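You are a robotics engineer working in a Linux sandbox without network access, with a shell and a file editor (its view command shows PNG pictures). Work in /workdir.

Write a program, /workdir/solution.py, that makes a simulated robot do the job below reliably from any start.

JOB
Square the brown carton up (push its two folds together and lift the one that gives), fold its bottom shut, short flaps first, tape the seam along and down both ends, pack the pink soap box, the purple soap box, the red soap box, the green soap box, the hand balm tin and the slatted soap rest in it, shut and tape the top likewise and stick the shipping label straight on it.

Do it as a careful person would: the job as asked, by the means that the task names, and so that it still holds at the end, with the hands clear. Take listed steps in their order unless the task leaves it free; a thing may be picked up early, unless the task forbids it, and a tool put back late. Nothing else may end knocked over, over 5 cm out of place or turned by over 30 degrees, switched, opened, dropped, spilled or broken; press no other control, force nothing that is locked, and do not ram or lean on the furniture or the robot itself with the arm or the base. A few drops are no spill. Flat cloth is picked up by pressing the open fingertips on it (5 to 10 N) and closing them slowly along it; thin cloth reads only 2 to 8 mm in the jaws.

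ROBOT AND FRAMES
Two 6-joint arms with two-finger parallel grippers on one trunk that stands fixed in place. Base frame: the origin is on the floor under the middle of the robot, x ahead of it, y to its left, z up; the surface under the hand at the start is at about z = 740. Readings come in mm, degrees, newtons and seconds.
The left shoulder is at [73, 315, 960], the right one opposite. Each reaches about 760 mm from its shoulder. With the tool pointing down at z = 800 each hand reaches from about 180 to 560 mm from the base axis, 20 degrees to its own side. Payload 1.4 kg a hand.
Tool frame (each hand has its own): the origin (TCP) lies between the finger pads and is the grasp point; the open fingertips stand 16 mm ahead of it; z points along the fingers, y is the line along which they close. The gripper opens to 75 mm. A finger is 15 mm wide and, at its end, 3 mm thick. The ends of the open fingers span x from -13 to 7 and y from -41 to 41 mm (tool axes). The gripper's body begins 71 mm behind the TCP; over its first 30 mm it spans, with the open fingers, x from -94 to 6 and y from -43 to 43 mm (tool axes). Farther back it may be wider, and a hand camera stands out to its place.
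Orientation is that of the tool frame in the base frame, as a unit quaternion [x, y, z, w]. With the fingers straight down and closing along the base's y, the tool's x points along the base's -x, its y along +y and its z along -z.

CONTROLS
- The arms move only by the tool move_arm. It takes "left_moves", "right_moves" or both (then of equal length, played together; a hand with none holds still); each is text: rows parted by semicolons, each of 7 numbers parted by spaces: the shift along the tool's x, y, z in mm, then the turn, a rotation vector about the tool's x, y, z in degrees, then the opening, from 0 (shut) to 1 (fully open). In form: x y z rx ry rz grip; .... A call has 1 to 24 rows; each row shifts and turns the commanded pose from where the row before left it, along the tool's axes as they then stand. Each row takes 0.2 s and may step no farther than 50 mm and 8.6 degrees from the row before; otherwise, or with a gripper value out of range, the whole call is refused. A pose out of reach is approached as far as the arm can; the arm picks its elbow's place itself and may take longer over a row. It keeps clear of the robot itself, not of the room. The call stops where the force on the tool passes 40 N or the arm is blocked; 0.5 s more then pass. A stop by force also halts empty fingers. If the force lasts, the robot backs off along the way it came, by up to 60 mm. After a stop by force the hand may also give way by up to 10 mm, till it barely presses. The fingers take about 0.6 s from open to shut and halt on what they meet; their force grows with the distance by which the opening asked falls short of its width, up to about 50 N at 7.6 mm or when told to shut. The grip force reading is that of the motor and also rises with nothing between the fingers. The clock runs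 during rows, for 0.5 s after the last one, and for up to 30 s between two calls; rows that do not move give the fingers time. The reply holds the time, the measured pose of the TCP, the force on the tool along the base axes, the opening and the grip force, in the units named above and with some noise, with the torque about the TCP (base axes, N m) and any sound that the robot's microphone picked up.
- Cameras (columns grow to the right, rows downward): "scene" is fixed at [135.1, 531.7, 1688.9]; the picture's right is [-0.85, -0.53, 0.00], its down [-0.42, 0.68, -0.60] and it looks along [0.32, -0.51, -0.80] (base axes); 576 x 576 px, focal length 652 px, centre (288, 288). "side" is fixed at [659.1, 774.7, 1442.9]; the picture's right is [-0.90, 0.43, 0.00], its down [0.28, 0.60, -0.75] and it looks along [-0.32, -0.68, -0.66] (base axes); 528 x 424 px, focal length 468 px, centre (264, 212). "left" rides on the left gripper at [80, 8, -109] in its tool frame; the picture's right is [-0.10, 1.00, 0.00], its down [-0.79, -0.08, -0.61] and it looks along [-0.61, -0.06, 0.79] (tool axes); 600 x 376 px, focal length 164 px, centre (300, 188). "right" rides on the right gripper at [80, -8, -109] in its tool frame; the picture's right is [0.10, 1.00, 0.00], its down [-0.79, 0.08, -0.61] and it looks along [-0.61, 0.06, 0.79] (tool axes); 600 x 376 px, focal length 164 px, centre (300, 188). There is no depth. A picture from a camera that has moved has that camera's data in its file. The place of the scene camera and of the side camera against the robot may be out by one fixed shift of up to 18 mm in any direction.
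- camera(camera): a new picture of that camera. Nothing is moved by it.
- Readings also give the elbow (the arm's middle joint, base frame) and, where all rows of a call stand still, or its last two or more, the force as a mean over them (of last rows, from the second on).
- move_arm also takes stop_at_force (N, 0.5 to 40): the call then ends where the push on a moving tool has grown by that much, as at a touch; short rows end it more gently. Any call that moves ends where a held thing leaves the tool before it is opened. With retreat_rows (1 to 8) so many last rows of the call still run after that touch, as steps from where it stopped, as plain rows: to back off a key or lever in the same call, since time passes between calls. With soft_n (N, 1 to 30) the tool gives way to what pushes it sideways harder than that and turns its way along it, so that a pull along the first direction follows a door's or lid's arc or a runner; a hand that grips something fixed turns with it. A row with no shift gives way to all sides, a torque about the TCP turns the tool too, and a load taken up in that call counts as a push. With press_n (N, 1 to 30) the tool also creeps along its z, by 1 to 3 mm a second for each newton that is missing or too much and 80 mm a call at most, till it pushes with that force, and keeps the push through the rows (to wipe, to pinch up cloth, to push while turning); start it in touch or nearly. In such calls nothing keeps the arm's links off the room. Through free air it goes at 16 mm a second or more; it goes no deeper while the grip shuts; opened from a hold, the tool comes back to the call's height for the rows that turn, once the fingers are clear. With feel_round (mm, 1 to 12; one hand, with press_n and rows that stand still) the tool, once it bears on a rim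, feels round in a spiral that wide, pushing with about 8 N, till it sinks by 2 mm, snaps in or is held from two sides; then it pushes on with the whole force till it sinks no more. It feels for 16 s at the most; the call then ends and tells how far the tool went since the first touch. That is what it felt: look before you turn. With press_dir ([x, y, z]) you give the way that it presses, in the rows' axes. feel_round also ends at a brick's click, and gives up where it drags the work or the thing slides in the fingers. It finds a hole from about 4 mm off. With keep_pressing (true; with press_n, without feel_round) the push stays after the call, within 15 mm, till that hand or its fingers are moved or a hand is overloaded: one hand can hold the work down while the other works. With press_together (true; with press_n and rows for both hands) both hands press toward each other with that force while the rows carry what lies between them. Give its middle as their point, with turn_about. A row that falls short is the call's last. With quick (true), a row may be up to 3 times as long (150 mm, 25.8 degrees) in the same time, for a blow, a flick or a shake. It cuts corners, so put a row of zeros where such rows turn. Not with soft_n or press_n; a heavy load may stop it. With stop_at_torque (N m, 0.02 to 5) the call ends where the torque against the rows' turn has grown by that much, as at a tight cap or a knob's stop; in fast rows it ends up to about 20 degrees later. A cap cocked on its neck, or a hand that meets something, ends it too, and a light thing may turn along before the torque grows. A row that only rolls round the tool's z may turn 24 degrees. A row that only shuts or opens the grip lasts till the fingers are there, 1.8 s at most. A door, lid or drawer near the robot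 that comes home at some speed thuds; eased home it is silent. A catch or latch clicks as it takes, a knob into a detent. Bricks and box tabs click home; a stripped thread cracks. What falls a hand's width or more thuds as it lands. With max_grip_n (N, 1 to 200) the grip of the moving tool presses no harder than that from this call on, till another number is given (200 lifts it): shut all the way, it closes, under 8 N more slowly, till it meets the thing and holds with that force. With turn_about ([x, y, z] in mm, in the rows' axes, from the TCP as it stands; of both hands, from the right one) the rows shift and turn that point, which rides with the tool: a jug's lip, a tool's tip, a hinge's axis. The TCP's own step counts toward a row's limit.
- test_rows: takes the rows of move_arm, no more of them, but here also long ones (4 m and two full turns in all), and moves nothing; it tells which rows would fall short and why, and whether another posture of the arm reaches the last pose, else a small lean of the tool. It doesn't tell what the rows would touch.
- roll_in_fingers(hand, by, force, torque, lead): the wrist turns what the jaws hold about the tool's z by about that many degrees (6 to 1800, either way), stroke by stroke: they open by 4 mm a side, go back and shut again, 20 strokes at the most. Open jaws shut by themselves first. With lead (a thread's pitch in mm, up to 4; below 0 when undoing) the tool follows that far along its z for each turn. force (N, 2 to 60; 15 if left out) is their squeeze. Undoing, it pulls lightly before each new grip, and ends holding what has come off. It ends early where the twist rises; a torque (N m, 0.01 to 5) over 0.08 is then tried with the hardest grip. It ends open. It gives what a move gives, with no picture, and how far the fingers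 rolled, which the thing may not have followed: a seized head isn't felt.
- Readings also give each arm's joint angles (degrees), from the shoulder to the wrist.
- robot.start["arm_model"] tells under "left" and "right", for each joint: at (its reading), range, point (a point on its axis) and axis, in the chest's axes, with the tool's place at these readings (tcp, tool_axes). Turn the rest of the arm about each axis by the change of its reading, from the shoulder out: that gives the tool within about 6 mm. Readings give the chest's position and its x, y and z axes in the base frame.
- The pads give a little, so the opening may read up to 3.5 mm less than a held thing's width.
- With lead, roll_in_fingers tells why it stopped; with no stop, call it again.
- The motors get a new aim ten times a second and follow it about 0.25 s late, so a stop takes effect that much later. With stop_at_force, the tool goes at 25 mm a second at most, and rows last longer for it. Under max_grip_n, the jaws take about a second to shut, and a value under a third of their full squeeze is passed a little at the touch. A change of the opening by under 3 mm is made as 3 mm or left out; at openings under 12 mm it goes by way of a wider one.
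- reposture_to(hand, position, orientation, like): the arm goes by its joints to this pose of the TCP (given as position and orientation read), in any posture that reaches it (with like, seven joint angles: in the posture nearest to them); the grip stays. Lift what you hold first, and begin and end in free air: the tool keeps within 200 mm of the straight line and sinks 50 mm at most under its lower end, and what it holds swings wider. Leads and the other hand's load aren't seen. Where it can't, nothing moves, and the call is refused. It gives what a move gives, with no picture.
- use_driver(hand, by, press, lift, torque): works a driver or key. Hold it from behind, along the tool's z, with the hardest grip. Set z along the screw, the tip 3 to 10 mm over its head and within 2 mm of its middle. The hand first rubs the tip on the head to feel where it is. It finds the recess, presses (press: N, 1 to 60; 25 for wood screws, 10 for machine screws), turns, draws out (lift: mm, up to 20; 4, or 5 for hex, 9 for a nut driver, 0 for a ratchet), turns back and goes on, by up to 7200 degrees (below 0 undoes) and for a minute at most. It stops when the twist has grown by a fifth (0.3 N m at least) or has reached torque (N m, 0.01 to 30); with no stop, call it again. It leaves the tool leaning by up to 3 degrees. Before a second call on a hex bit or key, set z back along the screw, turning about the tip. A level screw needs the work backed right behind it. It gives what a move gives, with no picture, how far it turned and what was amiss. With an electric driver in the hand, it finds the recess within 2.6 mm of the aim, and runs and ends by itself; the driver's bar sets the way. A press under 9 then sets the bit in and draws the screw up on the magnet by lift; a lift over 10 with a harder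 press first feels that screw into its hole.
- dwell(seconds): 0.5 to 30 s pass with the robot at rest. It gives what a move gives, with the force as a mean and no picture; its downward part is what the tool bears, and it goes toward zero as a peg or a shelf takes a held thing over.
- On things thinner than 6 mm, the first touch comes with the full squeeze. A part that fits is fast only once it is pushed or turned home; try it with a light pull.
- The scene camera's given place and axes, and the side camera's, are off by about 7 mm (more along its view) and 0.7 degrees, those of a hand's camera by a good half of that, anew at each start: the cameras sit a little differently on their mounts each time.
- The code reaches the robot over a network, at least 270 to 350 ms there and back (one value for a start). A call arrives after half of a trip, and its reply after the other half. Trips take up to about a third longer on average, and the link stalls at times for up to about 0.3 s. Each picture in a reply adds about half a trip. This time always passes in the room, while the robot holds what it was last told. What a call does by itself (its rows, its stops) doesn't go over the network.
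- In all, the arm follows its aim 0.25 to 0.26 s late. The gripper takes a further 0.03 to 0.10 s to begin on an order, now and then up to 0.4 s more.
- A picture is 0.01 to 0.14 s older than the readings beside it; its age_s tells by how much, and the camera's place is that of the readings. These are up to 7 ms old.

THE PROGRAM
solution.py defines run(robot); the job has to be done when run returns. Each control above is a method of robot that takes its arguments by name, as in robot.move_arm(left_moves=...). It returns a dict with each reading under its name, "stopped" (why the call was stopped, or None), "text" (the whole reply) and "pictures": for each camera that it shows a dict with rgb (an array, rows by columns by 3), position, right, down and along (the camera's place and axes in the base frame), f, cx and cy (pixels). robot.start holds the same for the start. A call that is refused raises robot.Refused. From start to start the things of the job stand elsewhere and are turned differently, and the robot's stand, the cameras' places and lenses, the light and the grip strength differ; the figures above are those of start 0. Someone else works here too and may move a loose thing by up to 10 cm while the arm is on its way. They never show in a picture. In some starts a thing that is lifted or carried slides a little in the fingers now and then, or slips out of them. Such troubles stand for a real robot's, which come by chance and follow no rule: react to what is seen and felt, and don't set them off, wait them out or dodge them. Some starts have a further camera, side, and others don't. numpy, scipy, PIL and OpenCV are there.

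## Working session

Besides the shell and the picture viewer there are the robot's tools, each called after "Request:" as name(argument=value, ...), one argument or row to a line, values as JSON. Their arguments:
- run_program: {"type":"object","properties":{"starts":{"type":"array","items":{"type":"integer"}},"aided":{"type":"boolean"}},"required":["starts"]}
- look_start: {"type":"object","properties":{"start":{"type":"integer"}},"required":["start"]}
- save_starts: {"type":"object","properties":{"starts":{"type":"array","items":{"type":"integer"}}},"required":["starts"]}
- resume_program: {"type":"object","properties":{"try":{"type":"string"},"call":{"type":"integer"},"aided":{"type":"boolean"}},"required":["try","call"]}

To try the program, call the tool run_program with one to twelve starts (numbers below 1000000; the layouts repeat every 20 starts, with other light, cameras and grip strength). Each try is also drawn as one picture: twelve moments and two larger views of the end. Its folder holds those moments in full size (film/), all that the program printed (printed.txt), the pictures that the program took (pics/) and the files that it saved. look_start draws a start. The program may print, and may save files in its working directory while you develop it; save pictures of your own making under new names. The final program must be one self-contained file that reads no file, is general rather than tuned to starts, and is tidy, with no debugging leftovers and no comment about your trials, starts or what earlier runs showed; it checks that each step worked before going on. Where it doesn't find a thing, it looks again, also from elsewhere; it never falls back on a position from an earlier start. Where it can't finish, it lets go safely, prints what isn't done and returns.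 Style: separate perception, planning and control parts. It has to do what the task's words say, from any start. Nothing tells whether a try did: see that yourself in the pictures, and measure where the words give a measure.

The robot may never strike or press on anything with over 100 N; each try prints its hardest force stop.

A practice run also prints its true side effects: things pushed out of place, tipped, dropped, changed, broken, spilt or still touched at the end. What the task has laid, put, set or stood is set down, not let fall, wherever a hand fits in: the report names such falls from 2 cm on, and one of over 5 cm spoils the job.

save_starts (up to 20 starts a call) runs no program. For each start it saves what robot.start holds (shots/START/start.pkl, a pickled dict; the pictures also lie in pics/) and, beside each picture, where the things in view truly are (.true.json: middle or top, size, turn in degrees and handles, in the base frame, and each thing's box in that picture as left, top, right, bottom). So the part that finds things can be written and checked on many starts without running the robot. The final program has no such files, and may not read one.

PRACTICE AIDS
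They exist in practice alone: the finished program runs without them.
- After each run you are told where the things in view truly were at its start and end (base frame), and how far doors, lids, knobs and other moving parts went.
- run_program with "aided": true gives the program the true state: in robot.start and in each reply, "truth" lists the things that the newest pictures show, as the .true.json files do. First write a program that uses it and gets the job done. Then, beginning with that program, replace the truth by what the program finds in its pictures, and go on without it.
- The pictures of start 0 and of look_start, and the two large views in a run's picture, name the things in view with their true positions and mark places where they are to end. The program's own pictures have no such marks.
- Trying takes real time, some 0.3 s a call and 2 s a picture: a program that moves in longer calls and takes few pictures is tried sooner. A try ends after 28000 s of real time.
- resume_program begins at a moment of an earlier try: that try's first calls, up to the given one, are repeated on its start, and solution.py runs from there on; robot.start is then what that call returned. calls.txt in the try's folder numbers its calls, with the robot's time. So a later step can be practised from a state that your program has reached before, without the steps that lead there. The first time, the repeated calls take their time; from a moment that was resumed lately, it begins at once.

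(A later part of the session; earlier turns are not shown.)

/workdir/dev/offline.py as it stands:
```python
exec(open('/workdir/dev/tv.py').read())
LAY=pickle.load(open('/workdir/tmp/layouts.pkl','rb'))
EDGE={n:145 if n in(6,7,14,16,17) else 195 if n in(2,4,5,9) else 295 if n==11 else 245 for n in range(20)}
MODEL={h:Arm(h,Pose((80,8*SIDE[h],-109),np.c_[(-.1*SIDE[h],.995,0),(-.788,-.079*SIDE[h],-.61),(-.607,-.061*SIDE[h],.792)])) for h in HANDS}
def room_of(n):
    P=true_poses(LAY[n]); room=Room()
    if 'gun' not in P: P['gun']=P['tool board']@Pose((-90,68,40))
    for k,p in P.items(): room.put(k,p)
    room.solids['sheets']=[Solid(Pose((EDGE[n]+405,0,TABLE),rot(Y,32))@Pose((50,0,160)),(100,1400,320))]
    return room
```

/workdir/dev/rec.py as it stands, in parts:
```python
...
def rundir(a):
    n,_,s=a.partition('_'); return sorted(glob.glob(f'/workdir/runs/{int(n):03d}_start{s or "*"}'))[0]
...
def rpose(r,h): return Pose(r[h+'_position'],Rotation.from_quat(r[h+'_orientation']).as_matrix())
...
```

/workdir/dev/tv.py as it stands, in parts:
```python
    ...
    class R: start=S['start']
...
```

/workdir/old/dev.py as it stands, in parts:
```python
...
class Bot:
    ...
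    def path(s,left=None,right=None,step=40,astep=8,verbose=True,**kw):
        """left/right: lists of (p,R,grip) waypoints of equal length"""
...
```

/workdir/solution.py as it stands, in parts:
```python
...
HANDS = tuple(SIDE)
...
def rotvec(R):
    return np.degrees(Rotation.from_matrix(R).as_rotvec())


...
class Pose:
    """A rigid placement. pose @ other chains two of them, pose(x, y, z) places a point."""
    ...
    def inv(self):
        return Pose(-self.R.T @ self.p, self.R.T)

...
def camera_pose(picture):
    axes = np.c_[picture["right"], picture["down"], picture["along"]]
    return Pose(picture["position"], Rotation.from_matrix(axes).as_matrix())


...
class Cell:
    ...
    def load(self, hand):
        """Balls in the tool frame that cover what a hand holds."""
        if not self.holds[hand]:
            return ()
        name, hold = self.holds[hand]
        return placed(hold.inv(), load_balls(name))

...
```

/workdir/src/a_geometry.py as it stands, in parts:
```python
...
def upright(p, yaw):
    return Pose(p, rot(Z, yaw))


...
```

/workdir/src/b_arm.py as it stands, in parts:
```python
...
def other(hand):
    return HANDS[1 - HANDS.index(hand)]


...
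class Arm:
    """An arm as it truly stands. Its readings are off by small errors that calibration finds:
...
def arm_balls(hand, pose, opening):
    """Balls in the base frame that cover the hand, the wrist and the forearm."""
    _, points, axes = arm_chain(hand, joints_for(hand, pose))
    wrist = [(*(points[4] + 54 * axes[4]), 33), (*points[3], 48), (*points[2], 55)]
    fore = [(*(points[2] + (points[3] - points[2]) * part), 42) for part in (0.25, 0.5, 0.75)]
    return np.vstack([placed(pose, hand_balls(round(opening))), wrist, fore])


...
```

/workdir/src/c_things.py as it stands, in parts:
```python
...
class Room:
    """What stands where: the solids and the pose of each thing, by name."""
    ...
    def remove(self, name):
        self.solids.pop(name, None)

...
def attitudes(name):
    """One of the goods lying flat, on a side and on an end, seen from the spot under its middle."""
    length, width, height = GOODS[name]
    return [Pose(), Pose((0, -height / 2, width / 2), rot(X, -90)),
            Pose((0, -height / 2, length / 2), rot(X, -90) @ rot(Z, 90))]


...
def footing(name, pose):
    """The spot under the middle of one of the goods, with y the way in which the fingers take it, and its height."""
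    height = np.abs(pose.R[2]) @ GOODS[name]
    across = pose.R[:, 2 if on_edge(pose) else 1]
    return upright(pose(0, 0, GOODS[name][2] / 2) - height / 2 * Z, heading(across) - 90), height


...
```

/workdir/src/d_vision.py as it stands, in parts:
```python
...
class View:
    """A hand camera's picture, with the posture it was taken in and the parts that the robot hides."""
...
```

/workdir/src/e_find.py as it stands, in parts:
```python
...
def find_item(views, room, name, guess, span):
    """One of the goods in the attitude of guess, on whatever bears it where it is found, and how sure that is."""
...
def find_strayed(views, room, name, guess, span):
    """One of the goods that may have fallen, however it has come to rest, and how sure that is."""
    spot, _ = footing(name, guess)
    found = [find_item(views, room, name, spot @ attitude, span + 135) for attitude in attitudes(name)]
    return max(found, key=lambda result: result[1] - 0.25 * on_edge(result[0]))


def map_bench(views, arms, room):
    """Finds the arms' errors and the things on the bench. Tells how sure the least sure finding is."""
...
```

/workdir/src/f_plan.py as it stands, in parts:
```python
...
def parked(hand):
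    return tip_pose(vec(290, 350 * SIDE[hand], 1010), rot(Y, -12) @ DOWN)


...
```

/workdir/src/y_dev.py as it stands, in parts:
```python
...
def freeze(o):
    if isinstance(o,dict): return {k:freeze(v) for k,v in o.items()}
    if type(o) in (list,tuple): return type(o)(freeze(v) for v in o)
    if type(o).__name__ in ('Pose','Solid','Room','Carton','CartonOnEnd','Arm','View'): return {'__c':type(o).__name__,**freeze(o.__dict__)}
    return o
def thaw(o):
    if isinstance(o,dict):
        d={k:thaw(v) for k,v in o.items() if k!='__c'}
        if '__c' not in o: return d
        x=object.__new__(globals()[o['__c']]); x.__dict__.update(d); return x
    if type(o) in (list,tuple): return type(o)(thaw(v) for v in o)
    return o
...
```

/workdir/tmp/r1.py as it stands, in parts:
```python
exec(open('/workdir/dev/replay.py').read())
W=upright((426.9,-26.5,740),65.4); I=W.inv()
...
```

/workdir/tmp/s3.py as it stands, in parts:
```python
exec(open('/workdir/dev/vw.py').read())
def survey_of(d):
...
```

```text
truly, at the end (base frame, mm): brown carton middle [464.0, -76.0, 792.0], turned -153.0 degrees; pink soap box middle [471.0, 17.0, 763.0], turned -66.0 degrees; brown carton inside top [427.0, -3.0, 748.0], turned -153.0 degrees; purple soap box middle [388.0, -30.0, 763.0], turned 114.0 degrees; red soap box middle [474.0, 20.0, 794.0], turned -66.0 degrees; green soap box middle [387.0, -28.0, 794.0], turned 114.0 degrees; hand balm tin middle [484.0, 24.0, 821.0], turned -55.0 degrees; slatted soap rest middle [388.0, -29.0, 819.0], turned -155.0 degrees; shipping label middle [414.0, 23.0, 845.0], turned -64.0 degrees; red tape gun middle [469.0, -325.0, 780.0], turned -5.0 degrees; packing tool board middle [465.0, -398.0, 745.0], turned -95.0 degrees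; order board middle [489.0, 287.0, 745.0], turned -82.0 degrees; label feeder middle [521.0, -465.0, 788.0], turned -95.0 degrees; brown carton right top flap middle [364.0, -34.0, 839.0], turned to 90.0 degrees (shut 90.0, open 0.0); brown carton back wall middle [391.0, 71.0, 792.0], turned to 90.1 degrees (shut 90.0, open 0.0); brown carton right wall middle [327.0, -53.0, 792.0], turned to 89.9 degrees (shut 90.0, open 0.0)
truly, parts that move: brown carton front bottom flap turns from 90 (shut) to 0 (open) degrees: 0 at the start, -0.4 to 90.3 on the way, 90 at the end; brown carton left bottom flap turns from 90 (shut) to 0 (open) degrees: 0 at the start, 0 to 153.7 on the way, 89.7 at the end; brown carton back bottom flap turns from 90 (shut) to 0 (open) degrees: 0 at the start, -18.4 to 90.4 on the way, 90 at the end; brown carton left wall turns from 90 (shut) to 0 (open) degrees: 2 at the start, 2 to 135 on the way, 89.9 at the end; brown carton back wall turns from 90 (shut) to 0 (open) degrees: 178 at the start, 45 to 178 on the way, 90.1 at the end; brown carton left top flap turns from 90 (shut) to 0 (open) degrees: 0 at the start, -0.1 to 90 on the way, 89.9 at the end; brown carton front top flap turns from 90 (shut) to 0 (open) degrees: 0 at the start, -6.8 to 90.3 on the way, 90.2 at the end; brown carton back top flap turns from 90 (shut) to 0 (open) degrees: 0 at the start, -0.5 to 90.3 on the way, 90.2 at the end
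pack the pink soap box: a move ended early (stopped in row 3 (left hand): the held thing left the tool; the commanded pose is now the measured one)
The pink soap box slipped out of the fingers.
pack the pink soap box: a move ended early (stopped in row 4 (left hand): the held thing left the tool; the commanded pose is now the measured one)
The pink soap box slipped out of the fingers.
pack the pink soap box: a move ended early (stopped in row 4 (left hand): the held thing left the tool; the commanded pose is now the measured one)
The pink soap box slipped out of the fingers.
The carton is packed, taped and labelled.
```

```bash
cd /workdir; ls runs/096_start407 runs/096_start407/pics | tail -50; tail -n 60 runs/096_start407/calls.txt | cut -c1-200
```

```text
346_left.json
346_left.png
352_left.json
352_left.png
365_left.json
365_left.png
373_left.json
373_left.png
374_right.json
374_right.png
379_left.json
379_left.png
383_left.json
383_left.png
392_left.json
392_left.png
395_left.json
395_left.png
396_right.json
396_right.png
400_left.json
400_left.png
409_left.json
409_left.png
412_left.json
412_left.png
413_right.json
413_right.png
417_left.json
417_left.png
425_left.json
425_left.png
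429_left.json
429_left.png
430_right.json
430_right.png
434_left.json
434_left.png
442_left.json
442_left.png
445_left.json
445_left.png
446_right.json
446_right.png
451_left.json
451_left.png
459_right.json
459_right.png
473_right.json
473_right.png
363 769.9 s camera
364 770.4 s camera
365 775.0 s move_arm
366 778.5 s move_arm
367 779.8 s move_arm
368 780.1 s camera
369 781.4 s move_arm
370 783.4 s move_arm
371 784.4 s move_arm
372 786.3 s move_arm
373 789.3 s move_arm
374 793.0 s move_arm
375 795.1 s move_arm
376 795.4 s camera
377 799.8 s move_arm
378 803.3 s move_arm
379 803.7 s camera
380 804.2 s camera
381 808.4 s move_arm
382 812.0 s move_arm
383 813.2 s move_arm
384 813.6 s camera
385 814.9 s move_arm
386 816.8 s move_arm
387 817.9 s move_arm
388 819.7 s move_arm
389 822.6 s move_arm
390 826.3 s move_arm
391 828.4 s move_arm
392 828.7 s camera
393 833.1 s move_arm
394 837.0 s move_arm
395 837.4 s camera
396 837.9 s camera
397 842.5 s move_arm
398 846.0 s move_arm
399 847.3 s move_arm
400 847.7 s camera
401 848.9 s move_arm
402 850.9 s move_arm
403 852.0 s move_arm
404 853.8 s move_arm
405 856.7 s move_arm
406 860.4 s move_arm
407 864.5 s move_arm
408 864.8 s camera
409 866.7 s move_arm
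410 869.6 s move_arm
411 871.3 s move_arm
412 874.2 s move_arm
413 877.1 s move_arm
414 882.9 s move_arm
415 884.6 s move_arm
416 887.1 s move_arm
417 889.3 s move_arm
418 891.0 s move_arm
419 892.5 s move_arm
420 894.1 s move_arm
421 894.4 s camera
422 896.3 s move_arm
```

View /workdir/runs/096_start407/film.png

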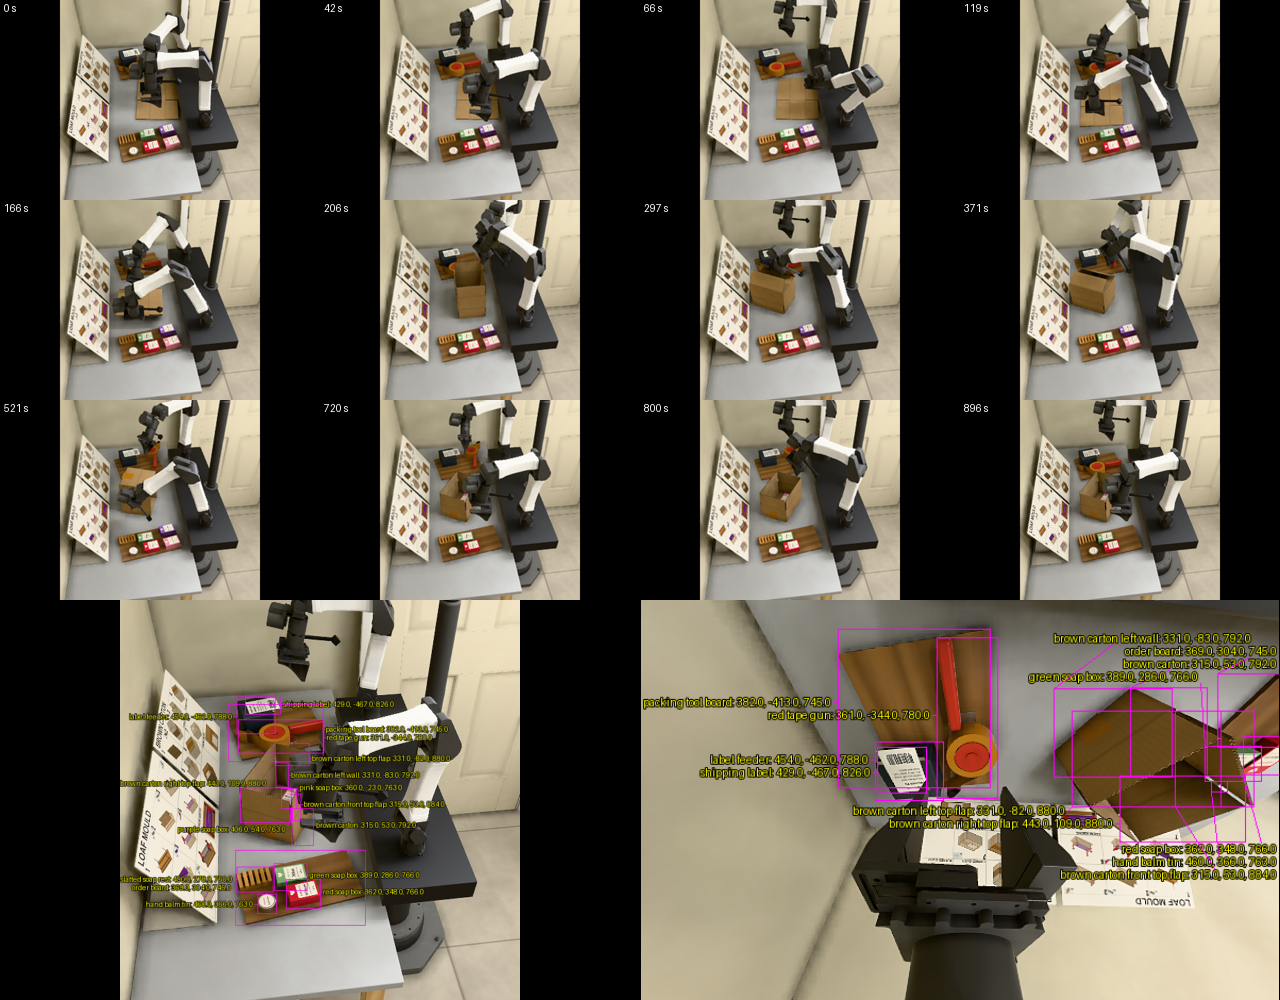

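```bash
cd /workdir && ls runs/096_start407/pics/*.png | sed 's/.*\///' | tr '\n' ' '; echo; ls runs/096_start411/pics/*.png | sed 's/.*\///' | tr '\n' ' '; echo; python3 - <<'EOF'
import cv2,glob,numpy as np
a=sorted(glob.glob('runs/096_start407/pics/*_left.png'))
b=sorted(glob.glob('runs/096_start411/pics/*_left.png'))
def g(f):
    im=cv2.imread(f); cv2.putText(im,f[5:17]+' '+f.split('/')[-1],(5,15),0,0.5,(0,255,255),1); return im
sel=[a[-19],a[-14],a[-13],a[-12], b[-15],b[-14],b[-2],b[-1]]
ims=[g(f) for f in sel]
cv2.imwrite('tmp/a.png',np.vstack([np.hstack(ims[i:i+2]) for i in range(0,8,2)]))
EOF
```

```text
000_left.png 000_right.png 000_scene.png 000_side.png 003_right.png 006_right.png 009_right.png 012_right.png 015_right.png 017_right.png 021_right.png 027_left.png 029_left.png 032_left.png 035_left.png 038_left.png 040_left.png 044_left.png 051_left.png 052_right.png 060_left.png 061_right.png 065_left.png 066_right.png 100_left.png 101_right.png 104_right.png 116_left.png 117_right.png 120_left.png 121_right.png 138_left.png 139_right.png 143_right.png 155_left.png 156_right.png 160_left.png 173_left.png 174_right.png 178_left.png 179_right.png 192_left.png 193_right.png 195_right.png 210_right.png 213_right.png 222_left.png 257_right.png 260_left.png 261_right.png 265_left.png 266_right.png 277_left.png 278_right.png 282_left.png 283_right.png 294_left.png 295_right.png 299_left.png 309_left.png 310_right.png 314_left.png 316_left.png 320_left.png 333_left.png 340_left.png 341_right.png 346_left.png 352_left.png 365_left.png 373_left.png 374_right.png 379_left.png 383_left.png 392_left.png 395_left.png 396_right.png 400_left.png 409_left.png 412_left.png 413_right.png 417_left.png 425_left.png 429_left.png 430_right.png 434_left.png 442_left.png 445_left.png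 446_right.png 451_left.png 459_right.png 473_right.png 
000_left.png 000_right.png 000_scene.png 000_side.png 003_right.png 006_right.png 008_right.png 011_right.png 013_right.png 016_right.png 020_right.png 026_left.png 028_left.png 031_left.png 034_left.png 037_left.png 039_left.png 043_left.png 050_left.png 051_right.png 086_left.png 087_right.png 091_right.png 102_left.png 103_right.png 106_left.png 107_right.png 125_left.png 126_right.png 129_right.png 142_left.png 143_right.png 147_left.png 160_left.png 161_right.png 165_left.png 166_right.png 179_left.png 181_right.png 183_right.png 197_right.png 201_right.png 209_left.png 243_right.png 246_left.png 247_right.png 250_left.png 251_right.png 263_left.png 264_right.png 268_left.png 269_right.png 280_left.png 281_right.png 285_left.png 295_left.png 296_right.png 300_left.png 302_left.png 306_left.png 314_left.png 315_right.png 319_left.png 327_left.png 331_left.png 332_right.png 336_left.png 344_left.png 348_left.png 349_right.png 353_left.png 361_left.png 365_left.png 366_right.png 370_left.png 378_right.png 392_right.png 
```

View /workdir/tmp/a.png

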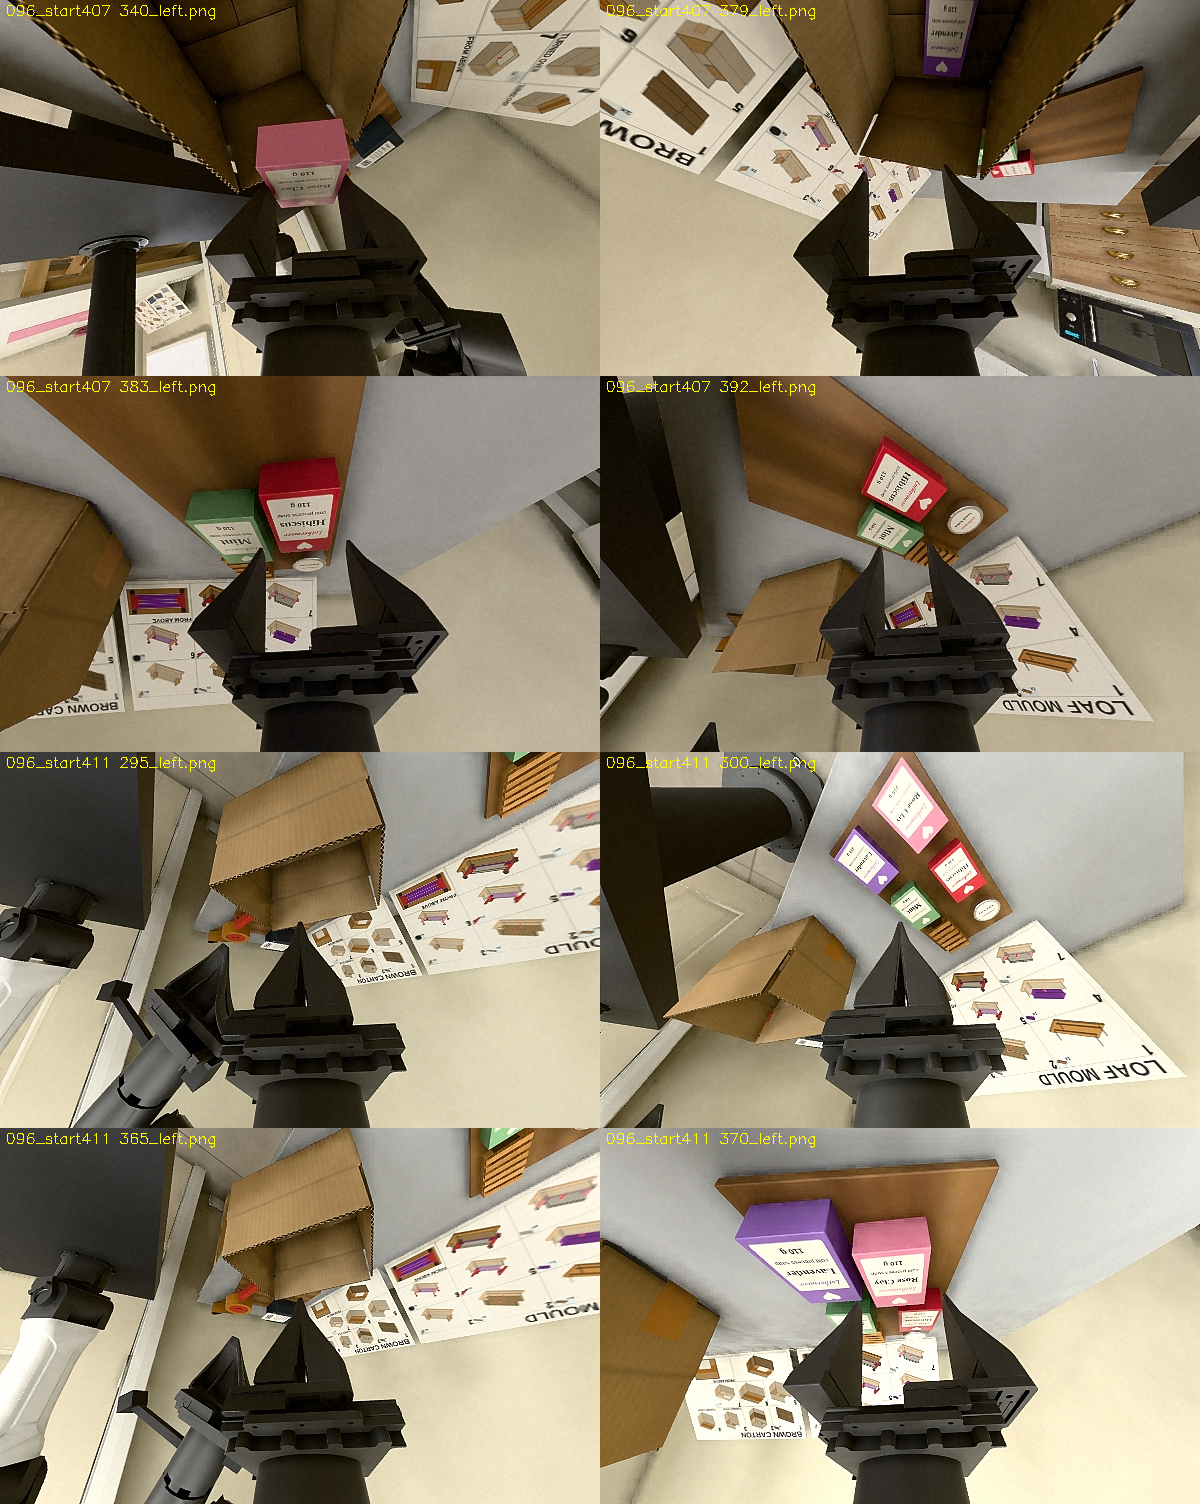

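```bash
cd /workdir && cat src/y_dev.py; cat dev/vw.py; cat rs; ls runs/096_start400/pics/*.png | sed 's/.*\///' | tr '\n' ' ' | cut -c1000-; ls runs/095_start301 | head -20
```

```text
# ---------------- development hooks ----------------
import pickle, time, traceback, glob, os
np.set_printoptions(precision=1,suppress=True,linewidth=250)
class D: f=None; n=0; seen={}; all={}; nv=0; step=''; aided=False; cell=None
def log(*a):
    if D.f is None: D.f=open('log.txt','w')
    print(*a,file=D.f,flush=True)
def fp(P): return f"({P.p[0]:.0f},{P.p[1]:.0f},{P.yaw:.1f})"
def freeze(o):
    if isinstance(o,dict): return {k:freeze(v) for k,v in o.items()}
    if type(o) in (list,tuple): return type(o)(freeze(v) for v in o)
    if type(o).__name__ in ('Pose','Solid','Room','Carton','CartonOnEnd','Arm','View'): return {'__c':type(o).__name__,**freeze(o.__dict__)}
    return o
def thaw(o):
    if isinstance(o,dict):
        d={k:thaw(v) for k,v in o.items() if k!='__c'}
        if '__c' not in o: return d
        x=object.__new__(globals()[o['__c']]); x.__dict__.update(d); return x
    if type(o) in (list,tuple): return type(o)(thaw(v) for v in o)
    return o
def state(c): return freeze(dict(cell={k:v for k,v in c.__dict__.items() if k not in('arms','plan')},told=c.arms.told,opening=c.arms.opening,model=c.arms.model,n=D.n,all=D.all))
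def keep_view(v):
    pickle.dump(dict(view=freeze({k:x for k,x in v.__dict__.items()}),truth=D.seen,step=D.step,state=state(D.cell)),open(f'v{D.n:04d}_{v.hand[0]}.pkl','wb'))
class Spy:
    def __init__(s,r): s.r=r; s.start=r.start; s.Refused=r.Refused
    def __getattr__(s,k):
        def call(**kw):
            r=getattr(s.r,k)(**kw); D.n+=1
            if k=='camera':
                D.seen={t['name']:t for t in r.get('truth',[])}; D.all.update(D.seen)
            else:
                a=D.cell.arms
                with open('rec.pkl','ab') as f: pickle.dump(dict(n=D.n,step=D.step,aim={h:(a.told[h].p,a.told[h].R) for h in HANDS},**{q:v for q,v in r.items() if q not in('pictures','truth')}),f)
                extra=[l for l in r['text'].split('\n') if not l.startswith(('time_s','left_','right_','chest','stops so far','head pan','left joints','right joints'))]
                extra=[e for e in extra if not e.startswith('heard: rip') or 'snap' in e]
                if extra and 'stop_at_force' not in kw: log(f'   TEXT[{D.n}]',[e[:160] for e in extra])
            return r
        return call
def true_carton(T):
    A=[];B=[]
    for w,(y,z) in {'front':(0,-81.7),'back':(0,81.7),'left':(111.7,0),'right':(-111.7,0)}.items():
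        t=T.get('brown carton' if w=='front' else f'brown carton {w} wall')
        if t: A.append((0,y,z)); B.append(t['centre'])
        for e,k in (('bottom',-1),('top',1)):
            t=T.get(f'brown carton {w} {e} flap')
            if t: A.append((k*(46.5 if y else 50.5),y,z)); B.append(t['pivot'])
    A=np.array(A,float);B=np.array(B,float)
    if len(A)<3: return None
    R=Rotation.align_vectors(B-B.mean(0),A-A.mean(0))[0].as_matrix(); return Pose(B.mean(0)-R@A.mean(0),R)
def truth(cell,tag,cam='scene'):
    """log the true carton; with a tag a scene picture is taken first"""
    if not D.aided: return
    if tag is not None:
        r=cell.arms.robot.camera(camera=cam)
        if tag: cv2.imwrite(f's{D.n:04d}_{tag}.jpg',r['pictures'][cam]['rgb'][...,::-1])
    T=D.seen; C=true_carton(T); lw=T.get('brown carton left wall',{}).get('now'); txt=''
    if C is not None and lw is not None and lw<75 or C is None:
        t=T.get('brown carton'); txt=f"front {t['centre']} {wrap(t['yaw']+90,180)}" if t else ''
    else:
        yaw=wrap(heading(C.R[:,1])-90,180) if abs(C.R[2,1])<.7 else heading(C.R[:,2])
        txt=f"({C.p[0]:.0f},{C.p[1]:.0f},{yaw:.1f}) z{C.p[2]-TABLE:.0f} up{C.R[2]*57}"
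        if cell.carton is not None and abs(C.R[2,0])>.9:
            W=upright(C.p,cell.carton.place.yaw+wrap(yaw-cell.carton.place.yaw,180)).inv(); fl=['?']*4
            for k,t in T.items():
                if 'flap' in k and 'carton' in k:
                    p=W.apply(t['pivot'])
                    if p[2]>0: fl[int(p[0]>0) if abs(p[0])>abs(p[1]) else 2+int(p[1]>0)]=f"{t['now']:.0f}"
            txt+=' flaps '+' '.join(fl)
        else: txt+=' '+' '.join(f"{''.join(w[0] for w in k[13:].split()).upper()}={t['now']:.0f}" for k,t in T.items() if 'flap' in k and 'carton' in k and abs(t['now'])>2 and abs(t['now']-90)>2)
    log(f"      [{D.n}] TRUE {tag or ''} {txt} shear {lw}")
def true_pose(n,T=None):
    T=T or D.seen; t=T.get({'gun':'red tape gun','feeder':'shipping label'}.get(n,n))
    if not t: return None
    if n=='gun': return upright(t['handles'][0],t['yaw'])
    return upright(t['centre'],t['yaw']+(0 if 'rest' in n else 90))
def true_error(n,P):
    T=true_pose(n)
    return '' if T is None else f"err {np.r_[P.p[:2]-T.p[:2],wrap(P.yaw-T.yaw,180)]} z{T.p[2]-TABLE:.0f}"
def log_gun(cell,tag,pic=''):
    a=cell.arms; G=a.pose('right')@cell.holds['right'][1].inv(); W=cell.carton.place.shifted(Z*cell.carton.top).inv(); txt=''
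    if D.aided:
        r=a.robot.camera(camera='scene'); t=D.seen.get('red tape gun')
        if pic: cv2.imwrite(f's{D.n:04d}_{pic}.jpg',r['pictures']['scene']['rgb'][...,::-1])
        if t:
            h=vec(*t['handles'][0]); R=Rotation.align_vectors([unit(t['centre']-h),G.R[:,2]],[unit(vec(94.3,17.2,0)),Z],weights=[100,1])[0].as_matrix()
            txt=f"true {W.apply(Pose(h,R).apply(ROLLER))} handle in hand {G.inv().apply(h)}"
    log(f"   [{D.n}] {tag} roller {W.apply(G.apply(ROLLER))} {txt} F {W.R@a.force('right')} w{a.width('right')}")
def log_label(cell,tag,L):
    a=cell.arms; txt=''
    if D.aided:
        cell.view('right'); r=a.robot.camera(camera='scene'); t=D.all.get('shipping label'); cv2.imwrite(f's{D.n:04d}_{tag}.jpg',r['pictures']['scene']['rgb'][...,::-1])
        if t: txt=f"label {L.inv().apply(t['centre'])} yaw {wrap(t['yaw']+90-L.yaw,180):.1f} tilt {t['tilt']} z {t['foot_top_z']}"
    log(f"   [{D.n}] {tag} tip {L.inv().apply(a.tip('right'))} w{a.width('right')} {txt}")
def log_things(cell):
    o=[]
    for n,k,f in (('gun','red tape gun',lambda t:(t['handles'][0],t['yaw'])),('feeder','shipping label',lambda t:(t['centre'],t['yaw']+90)),('carton','brown carton',lambda t:(t['centre'],t['yaw']+90))):
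        if k in D.all: p,y=f(D.all[k]); P=cell.room.poses[n]; o.append(f"{n} {fp(P)} err {np.r_[P.p[:2]-p[:2],wrap(P.yaw-y,180)]}")
    log('  ',*o)
def log_tight(cell,hand,goal,opening,held):
    for tag,P in (('from',cell.arms.pose(hand)),('to',goal)):
        B=np.vstack([arm_balls(hand,P,max(cell.arms.width(hand),opening or 0)),placed(P,held)])
        g,n=min((Solids(s).gap(B),n) for n,s in cell.room.solids.items() if s)
        if g<10: log(f"   tight {tag} {hand} {n} {g:.0f} {traceback.extract_stack()[-3].name}")
def log_trouble(cell,e):
    if type(e) is SystemError: raise e
    log(f'!! [{D.n}]',repr(e)[:170],[f"{f.name}:{f.lineno}" for f in traceback.extract_tb(e.__traceback__)[1:-1]]); truth(cell,'trouble')
def run(robot):
    D.aided='truth' in robot.start; first=0; ck=None
    if robot.start['time_s']>1:
        ck=pickle.load(open(FROM,'rb'))
        Arms.__init__=lambda s,r:s.__dict__.update(robot=r,reading=r.start,heard=[],**{k:thaw(ck[k]) for k in('told','opening','model')})
    cell=D.cell=Cell(Spy(robot))
    if ck:
        cell.__dict__.update(thaw(ck['cell'])); cell.carton_may_be=[]; cell.carton and (cell.carton.__dict__.setdefault('taped',False),cell.carton.__dict__.setdefault('contents',{}),[cell.carton.__dict__.setdefault(k,v) for k,v in Carton(Pose(),1).__dict__.items()]); cell.shear=None if ck['next']>2 else cell.shear; cell.plan.room=cell.room; first=ck['next']; D.n=ck['n']; D.all=ck['all']
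    t0=time.time()
    try:
        for i,step in enumerate(STEPS[:globals().get('UPTO',99)]):
            if i<first: continue
            D.step=step.__name__; log(f"== {i} {D.step} [{D.n}] t={cell.arms.reading['time_s']} real {time.time()-t0:.0f}")
            if not do(cell,step): log('!! GAVE UP'); clear_up(cell); return
            cell.arms.dwell(.5); r=cell.arms.reading
            pickle.dump(dict(state(cell),next=i+1,at=r['left_position']),open(f"ck_{i:02d}_{r['time_s']:.1f}.pkl",'wb'))
        log(f"== END [{D.n}] t={cell.arms.reading['time_s']} real {time.time()-t0:.0f}")
    except Exception as e:
        log(f'!! [{D.n}]',repr(e),[f"{f.name}:{f.lineno}" for f in traceback.extract_tb(e.__traceback__)[1:]]); truth(cell,'fail')
"""views saved by a run"""
exec(open('/workdir/dev/rec.py').read().split("if __name__")[0])
def lv(a,*ns):
    """views (and the cell state at the last one) by call numbers"""
    d=rundir(a); V=[]
    for n in ns:
        c=pickle.load(open(glob.glob(f'{d}/v{n:04d}_*.pkl')[0],'rb')); v=object.__new__(View); v.__dict__.update(thaw(c['view'])); v.truth=c['truth']; V.append(v)
    return V,thaw(c['state'])['cell']
def marked(views,fit,s=1.5):
    ims=[cv2.resize(v.rgb,None,fx=s,fy=s,interpolation=cv2.INTER_CUBIC) for v in views]; k=0
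    for i,px,_ in fit.marks:
        for u in px: cv2.circle(ims[i],tuple(np.int32(((u+.5)*s-.5)*16)),18,(0,255,0) if fit.agrees[k] else (255,0,255),-1,cv2.LINE_AA,4); k+=1
    return ims
def save(ims,c=2,name='a'):
    from PIL import Image
    h=max(i.shape[0] for i in ims); w=max(i.shape[1] for i in ims); S=np.zeros((h*-(-len(ims)//c),w*c,3),np.uint8)
    for k,i in enumerate(ims): S[k//c*h:k//c*h+i.shape[0],k%c*w:k%c*w+i.shape[1]]=i
    Image.fromarray(S).save(f'/workdir/tmp/{name}.png')
#!/bin/bash
# ./rs RUN_START STEP [extra python]: dev build that resumes at step STEP (number); prints the try and the call
cd /workdir; r=${1%_*}; s=${1#*_}; d=runs/$(printf %03d $((10#$r)))_start$s
f=$(ls $d/ck_$(printf %02d $(($2-1)))_*.pkl | tail -1)
./mk "FROM='/workdir/$f'
$3"; python3 -c "import pickle;print('${d#runs/}',pickle.load(open('$f','rb'))['n'])"
_left.png 379_left.png 386_left.png 387_right.png 392_left.png 397_left.png 406_left.png 409_left.png 410_right.png 415_left.png 422_left.png 423_right.png 427_left.png 437_left.png 440_left.png 441_right.png 445_left.png 453_left.png 454_right.png 459_left.png 462_left.png 463_right.png 488_left.png 489_right.png 492_left.png 505_left.png 506_right.png 509_left.png 510_right.png 522_left.png 524_right.png 526_right.png 533_left.png 565_right.png 568_left.png 569_right.png 572_right.png 585_right.png 588_left.png 589_right.png 595_left.png 596_right.png 599_right.png 610_left.png 611_right.png 624_left.png 625_right.png 
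calls.txt
ck_00_92.0.pkl
ck_01_154.5.pkl
ck_02_186.0.pkl
ck_03_220.1.pkl
ck_04_255.2.pkl
ck_05_286.1.pkl
ck_06_319.0.pkl
ck_07_382.1.pkl
ck_08_488.5.pkl
ck_09_516.7.pkl
ck_10_546.6.pkl
ck_11_573.7.pkl
ck_12_586.8.pkl
ck_13_622.5.pkl
ck_14_701.0.pkl
ck_15_760.3.pkl
ck_16_795.1.pkl
ck_17_827.4.pkl
ck_18_858.0.pkl
```

```bash
cd /workdir && python3 - <<'EOF'
import cv2,glob,numpy as np
d='runs/096_start400/pics/'
def g(n):
    f=d+n+'_left.png'; im=cv2.imread(f); cv2.putText(im,n,(5,15),0,0.5,(0,255,255),1); return im
ims=[g(n) for n in ('397','406','415','427','437','445')]
cv2.imwrite('tmp/a.png',np.vstack([np.hstack(ims[i:i+2]) for i in range(0,6,2)]))
EOF
grep -n "DEV" src/k_steps.py src/i_cell.py src/m_run.py | cut -c1-220
```

```text
src/k_steps.py:73:        log_gun(self.cell, np.array(way[-1]))  #DEV
src/k_steps.py:92:    log("   holds at", carton.place.inv().apply(cell.arms.pose("left")(7, 0, FINGERTIP)) - carton.top * Z); truth(cell, "shut")  #DEV
src/k_steps.py:155:        log_gun(cell, f"seen {cell.carton.place.shifted(Z * cell.carton.top).inv().apply(seen.apply(ROLLER))} sure {sure:.2f}")  #DEV
src/k_steps.py:187:    log("   tape", np.round(tape_contrast(views, cell.carton) * 100))  #DEV
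src/k_steps.py:199:    log("   turning place", fp(turned.place))  #DEV
src/k_steps.py:209:    log("   clamped", *[way[0].inv().apply(cell.arms.tip(hand)) for hand in HANDS]); truth(cell, "clamped")  #DEV
src/k_steps.py:211:    log("   turned", *[way[-1].inv().apply(cell.arms.tip(hand)) for hand in HANDS]); truth(cell, "turned")  #DEV
src/k_steps.py:234:    log("   folding place", fp(goal))  #DEV
src/k_steps.py:295:        log("   pick", name, f"{ease:.2f}")  #DEV
src/k_steps.py:362:    log_label(cell, "pinched", label)  #DEV
src/k_steps.py:377:    log_label(cell, "down", spot)  #DEV
src/k_steps.py:392:    log_label(cell, "end", spot)  #DEV
src/i_cell.py:46:        if short: log(f"   route {hand} short {short:.0f}")  #DEV
src/i_cell.py:47:        log_tight(self, hand, goal, opening, held)  #DEV
src/i_cell.py:53:            log(f"   astray {hand} {apart(arms.pose(hand), goal, 100):.0f}")  #DEV
src/i_cell.py:67:        keep_view(view)  #DEV
src/i_cell.py:112:            log(f"   {name} {fp(pose)} z{pose.p[2]-TABLE:.0f} up{pose.R[2,2]:.0f} sure {sure:.2f}", true_error(name, pose))  #DEV
src/i_cell.py:147:            log(f"   standing {type(guess).__name__[6:]} {fp(carton.place)} flaps {np.round(carton.flaps)} sh {carton.shear:.1f} sure {sure:.2f}")  #DEV
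src/i_cell.py:151:            log(f"   lying {fp(place)} shear {shear:.0f} sure {sure:.2f}")  #DEV
src/i_cell.py:156:        truth(self, None)  #DEV
src/m_run.py:84:            log_trouble(cell, trouble)  #DEV
```

View /workdir/tmp/a.png

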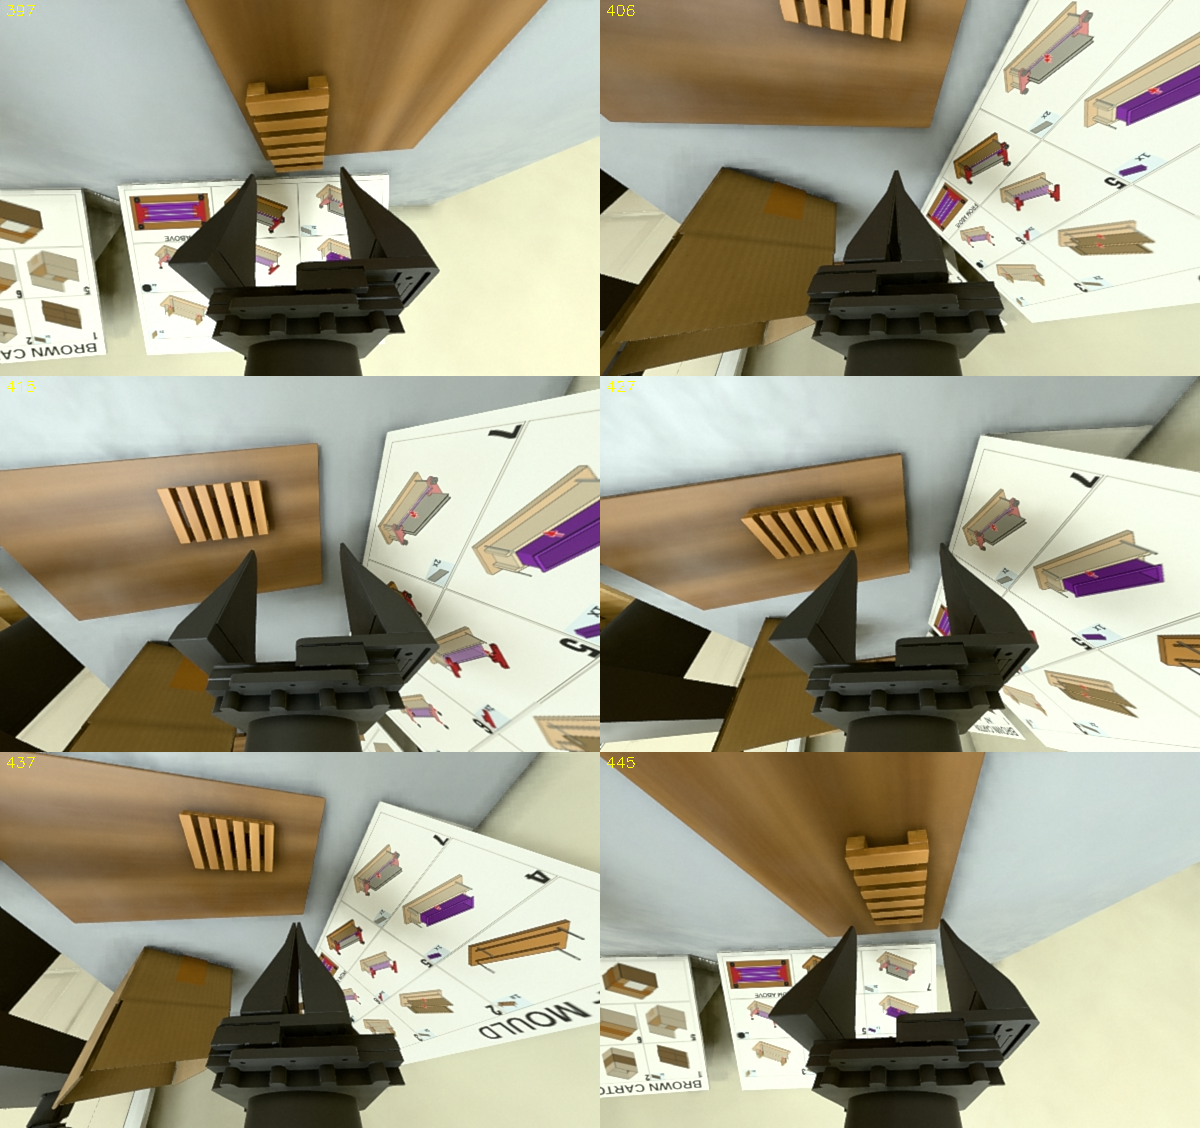

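```bash
cd /workdir && cat dev/rec.py | head -20; ls shots | head -30; cat runs/096_start400/pics/406_left.json; python3 - <<'EOF'
import pickle,glob,numpy as np
exec(open('/workdir/solution.py').read())
for f in sorted(glob.glob('shots/*/start.pkl'))[:4]:
    s=pickle.load(open(f,'rb'))
    for h in HANDS:
        P=Pose(s[h+'_position'],Rotation.from_quat(s[h+'_orientation']).as_matrix())
        m=P.inv()@camera_pose(s['pictures'][h]); print(f,h,m.p.round(1),rotvec(m.R).round(2))
EOF
```

```text
"""python3 dev/rec.py RUNDIR from to [hand]: true tip, aim and force per call"""
exec(open('/workdir/dev/offline.py').read())
import glob
def rundir(a):
    n,_,s=a.partition('_'); return sorted(glob.glob(f'/workdir/runs/{int(n):03d}_start{s or "*"}'))[0]
def load_rec(d):
    f=open(d+'/rec.pkl','rb'); R=[]
    while 1:
        try: R.append(pickle.load(f))
        except EOFError: return R
def model_of(d):
    for f in sorted(glob.glob(d+'/ck_*.pkl'))[-1:]+sorted(glob.glob(d+'/v0*.pkl'))[-1:]+sorted(glob.glob('/workdir/runs/*_'+d.split('_')[-1]+'/ck_00*'))[-1:]:
        c=pickle.load(open(f,'rb')); return thaw(c.get('state',c)['model'])
def rpose(r,h): return Pose(r[h+'_position'],Rotation.from_quat(r[h+'_orientation']).as_matrix())
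if __name__=='__main__':
    d=rundir(sys.argv[1]); M=model_of(d)
    for r in load_rec(d):
        if int(sys.argv[2])<=r['n']<=int(sys.argv[3]):
            for h in HANDS:
                if len(sys.argv)<5 or h[0] in sys.argv[4]:
0
1
10
11
12
13
14
15
16
17
18
19
2
3
4
5
6
7
8
9
{"position": [501.8, 321.2, 963.8], "right": [0.9347, 0.2648, 0.2372], "down": [0.0023, -0.6717, 0.7408], "along": [0.3554, -0.6919, -0.6284], "f": 164.0, "cx": 300.0, "cy": 188.0, "age_s": 0.098}shots/0/start.pkl left [  79.     8.8 -109.8] [-28.51 -31.43  91.75]
shots/0/start.pkl right [  80.4   -6.1 -108.8] [-30.51 -27.87  81.11]
shots/1/start.pkl left [  79.3    9.3 -110.2] [-28.33 -31.29  91.74]
shots/1/start.pkl right [  81.3   -6.5 -109. ] [-30.45 -27.73  81.19]
shots/10/start.pkl left [  78.5    8.9 -110.2] [-28.41 -31.25  91.76]
shots/10/start.pkl right [  80.4   -6.5 -108.5] [-30.66 -27.7   81.1 ]
shots/11/start.pkl left [  81.3    9.3 -110.1] [-28.48 -31.44  91.69]
shots/11/start.pkl right [  82.    -8.8 -109.1] [-30.62 -27.71  81.04]
```

```bash
cd /workdir && cat dev/offline.py | head; cat > dev/replay.py <<'EOF'
"""views from the pics of a final-build run"""
exec(open('/workdir/dev/vw.py').read())
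import json
from PIL import Image
def pic(f):
    p=json.load(open(f[:-4]+'.json')); p={k:np.array(v,float) if isinstance(v,list) else v for k,v in p.items()}; p['rgb']=np.array(Image.open(f).convert('RGB')); return p
def replay(a):
    d=rundir(a); cache=f'/workdir/tmp/replay_{a}.pkl'
    s=pickle.load(open('/workdir/shots/0/start.pkl','rb'))
    if os.path.exists(cache): arms,room,grey=thaw(pickle.load(open(cache,'rb')))
    else:
        arms={h:Arm(h,rpose(s,h).inv()@camera_pose(s['pictures'][h])) for h in HANDS}; room=Room(); grey=dict.fromkeys(HANDS); V=[]
        for f in [f for f in sorted(glob.glob(d+'/pics/*.png')) if '/000_' not in f][:14]:
            h=f[:-4].split('_')[-1]; V.append(View(pic(f),arms[h],0,arm_balls(other(h),parked(other(h)),0),grey[h])); grey[h]=V[-1].grey
        print(map_bench(V,arms,room)); room.remove('goods'); room.remove('carton'); pickle.dump(freeze([arms,room,grey]),open(cache,'wb'))
    def view(n,opening=0,h='left'): return View(pic(f'{d}/pics/{n:03d}_{h}.png'),arms[h],opening,np.zeros((0,4)),grey[h])
    return arms,room,view
EOF
python3 - <<'EOF'
exec(open('/workdir/dev/replay.py').read())
arms,room,view=replay('96_400')
n='slatted soap rest'
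g=upright((582,257,751),4)
v=view(406)
spot,_=footing(n,g)
for span in (45,135):
  for att in attitudes(n):
    p,s=find_item([v],room,n,spot@att,span+135); print(span,fp(p),p.p[2],p.R[2,2].round(1),round(s,2))
EOF
```

```text
exec(open('/workdir/dev/tv.py').read())
LAY=pickle.load(open('/workdir/tmp/layouts.pkl','rb'))
EDGE={n:145 if n in(6,7,14,16,17) else 195 if n in(2,4,5,9) else 295 if n==11 else 245 for n in range(20)}
MODEL={h:Arm(h,Pose((80,8*SIDE[h],-109),np.c_[(-.1*SIDE[h],.995,0),(-.788,-.079*SIDE[h],-.61),(-.607,-.061*SIDE[h],.792)])) for h in HANDS}
def room_of(n):
    P=true_poses(LAY[n]); room=Room()
    if 'gun' not in P: P['gun']=P['tool board']@Pose((-90,68,40))
    for k,p in P.items(): room.put(k,p)
    room.solids['sheets']=[Solid(Pose((EDGE[n]+405,0,TABLE),rot(Y,32))@Pose((50,0,160)),(100,1400,320))]
    return room
[np.float64(0.9607740585774058), np.float64(0.5147540983606558), np.float64(0.6997084548104956), np.float64(0.7608695652173914), np.float64(0.6676056338028169)]
45 (518,321,3.6) 751.0 1.0 0.63
45 (579,298,-86.0) 777.0 0.0 0.5
45 (505,278,-27.3) 796.0 0.0 0.15
135 (675,196,50.5) 791.2279419339659 1.0 0.18
135 (580,295,-86.0) 777.0 0.0 0.57
135 (498,304,-39.7) 796.0 0.0 0.14
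```

```bash
cd /workdir && grep -h "up0 \|up-0 " runs/*/log.txt | sort | uniq -c | sort -rn | head -40; grep -l "up0 \|up-0 " runs/*/log.txt; python3 - <<'EOF'
exec(open('/workdir/dev/replay.py').read())
arms,room,view=replay('96_400')
n='slatted soap rest'
for k,g in ((415,Pose((580,295,777))),(427,None)):
    v=view(k,72)
    p0=upright((580,295,751),-86)@attitudes(n)[1]
    for span in (45,135):
        p,s=find_item([v],room,n,p0,span); print(k,span,fp(p),p.p[2],p.R[2,2].round(1),round(s,2))
    p,s=find_strayed([v],room,n,p0,45); print(k,'strayed',fp(p),p.p[2],p.R[2,2].round(1),round(s,2))
EOF
```

```text
      2    hand balm tin (596,-30,-24.0) z24 up0 sure 0.47 err [ 115.9 -260.5    7. ] z42
      1    slatted soap rest (598,368,-38.2) z56 up0 sure 0.56 
      1    slatted soap rest (594,356,-37.8) z56 up0 sure 0.94 
      1    slatted soap rest (585,314,-36.4) z56 up0 sure 0.81 
      1    slatted soap rest (423,-26,-161.7) z49 up0 sure 0.61 err [ 59.9  28.8 -42.7] z103
      1    slatted soap rest (407,5,-162.0) z49 up0 sure 0.55 err [ 59.4  31.3 -42. ] z103
      1    red soap box (475,468,-96.4) z27 up0 sure 0.27 
      1    red soap box (438,425,-91.7) z38 up0 sure 0.42 
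      1    pink soap box (467,222,-121.7) z41 up0 sure 0.95 err [ -2.6  13.7 -45.7] z41
      1    pink soap box (466,223,-120.5) z41 up0 sure 1.00 err [ -3.7  14.5 -44.5] z41
      1    hand balm tin (595,-30,-24.9) z24 up0 sure 0.47 err [ 115.5 -260.9    6.1] z42
      1    hand balm tin (579,155,-17.7) z83 up0 sure 0.60 err [ 99.  -76.   13.3] z42
      1    hand balm tin (405,35,119.2) z94 up0 sure 0.43 err [64.3 69.6 44.2] z81
      1    hand balm tin (389,30,78.9) z94 up0 sure 0.50 err [55.4 63.4 19.9] z81
      1    hand balm tin (365,-85,18.0) z94 up0 sure 0.67 err [  8.1 -20.7  48. ] z81
      1    hand balm tin (350,-54,61.9) z94 up0 sure 0.76 err [  8.6 -19.1 -13.1] z81
      1    hand balm tin (343,-13,-9.7) z94 up0 sure 0.74 
runs/089_start45/log.txt
runs/090_start114/log.txt
runs/090_start116/log.txt
runs/090_start119/log.txt
runs/091_start106/log.txt
runs/093_start202/log.txt
runs/095_start311/log.txt
runs/095_start319/log.txt
415 45 (593,332,-85.6) 777.0 0.0 0.64
415 135 (551,263,-155.3) 777.0 0.0 0.17
415 strayed (517,329,3.2) 751.0 1.0 0.99
427 45 (575,286,-148.1) 777.0 0.0 0.26
427 135 (574,292,-156.3) 777.0 0.0 0.39
427 strayed (517,336,-177.0) 751.0 1.0 0.85
```

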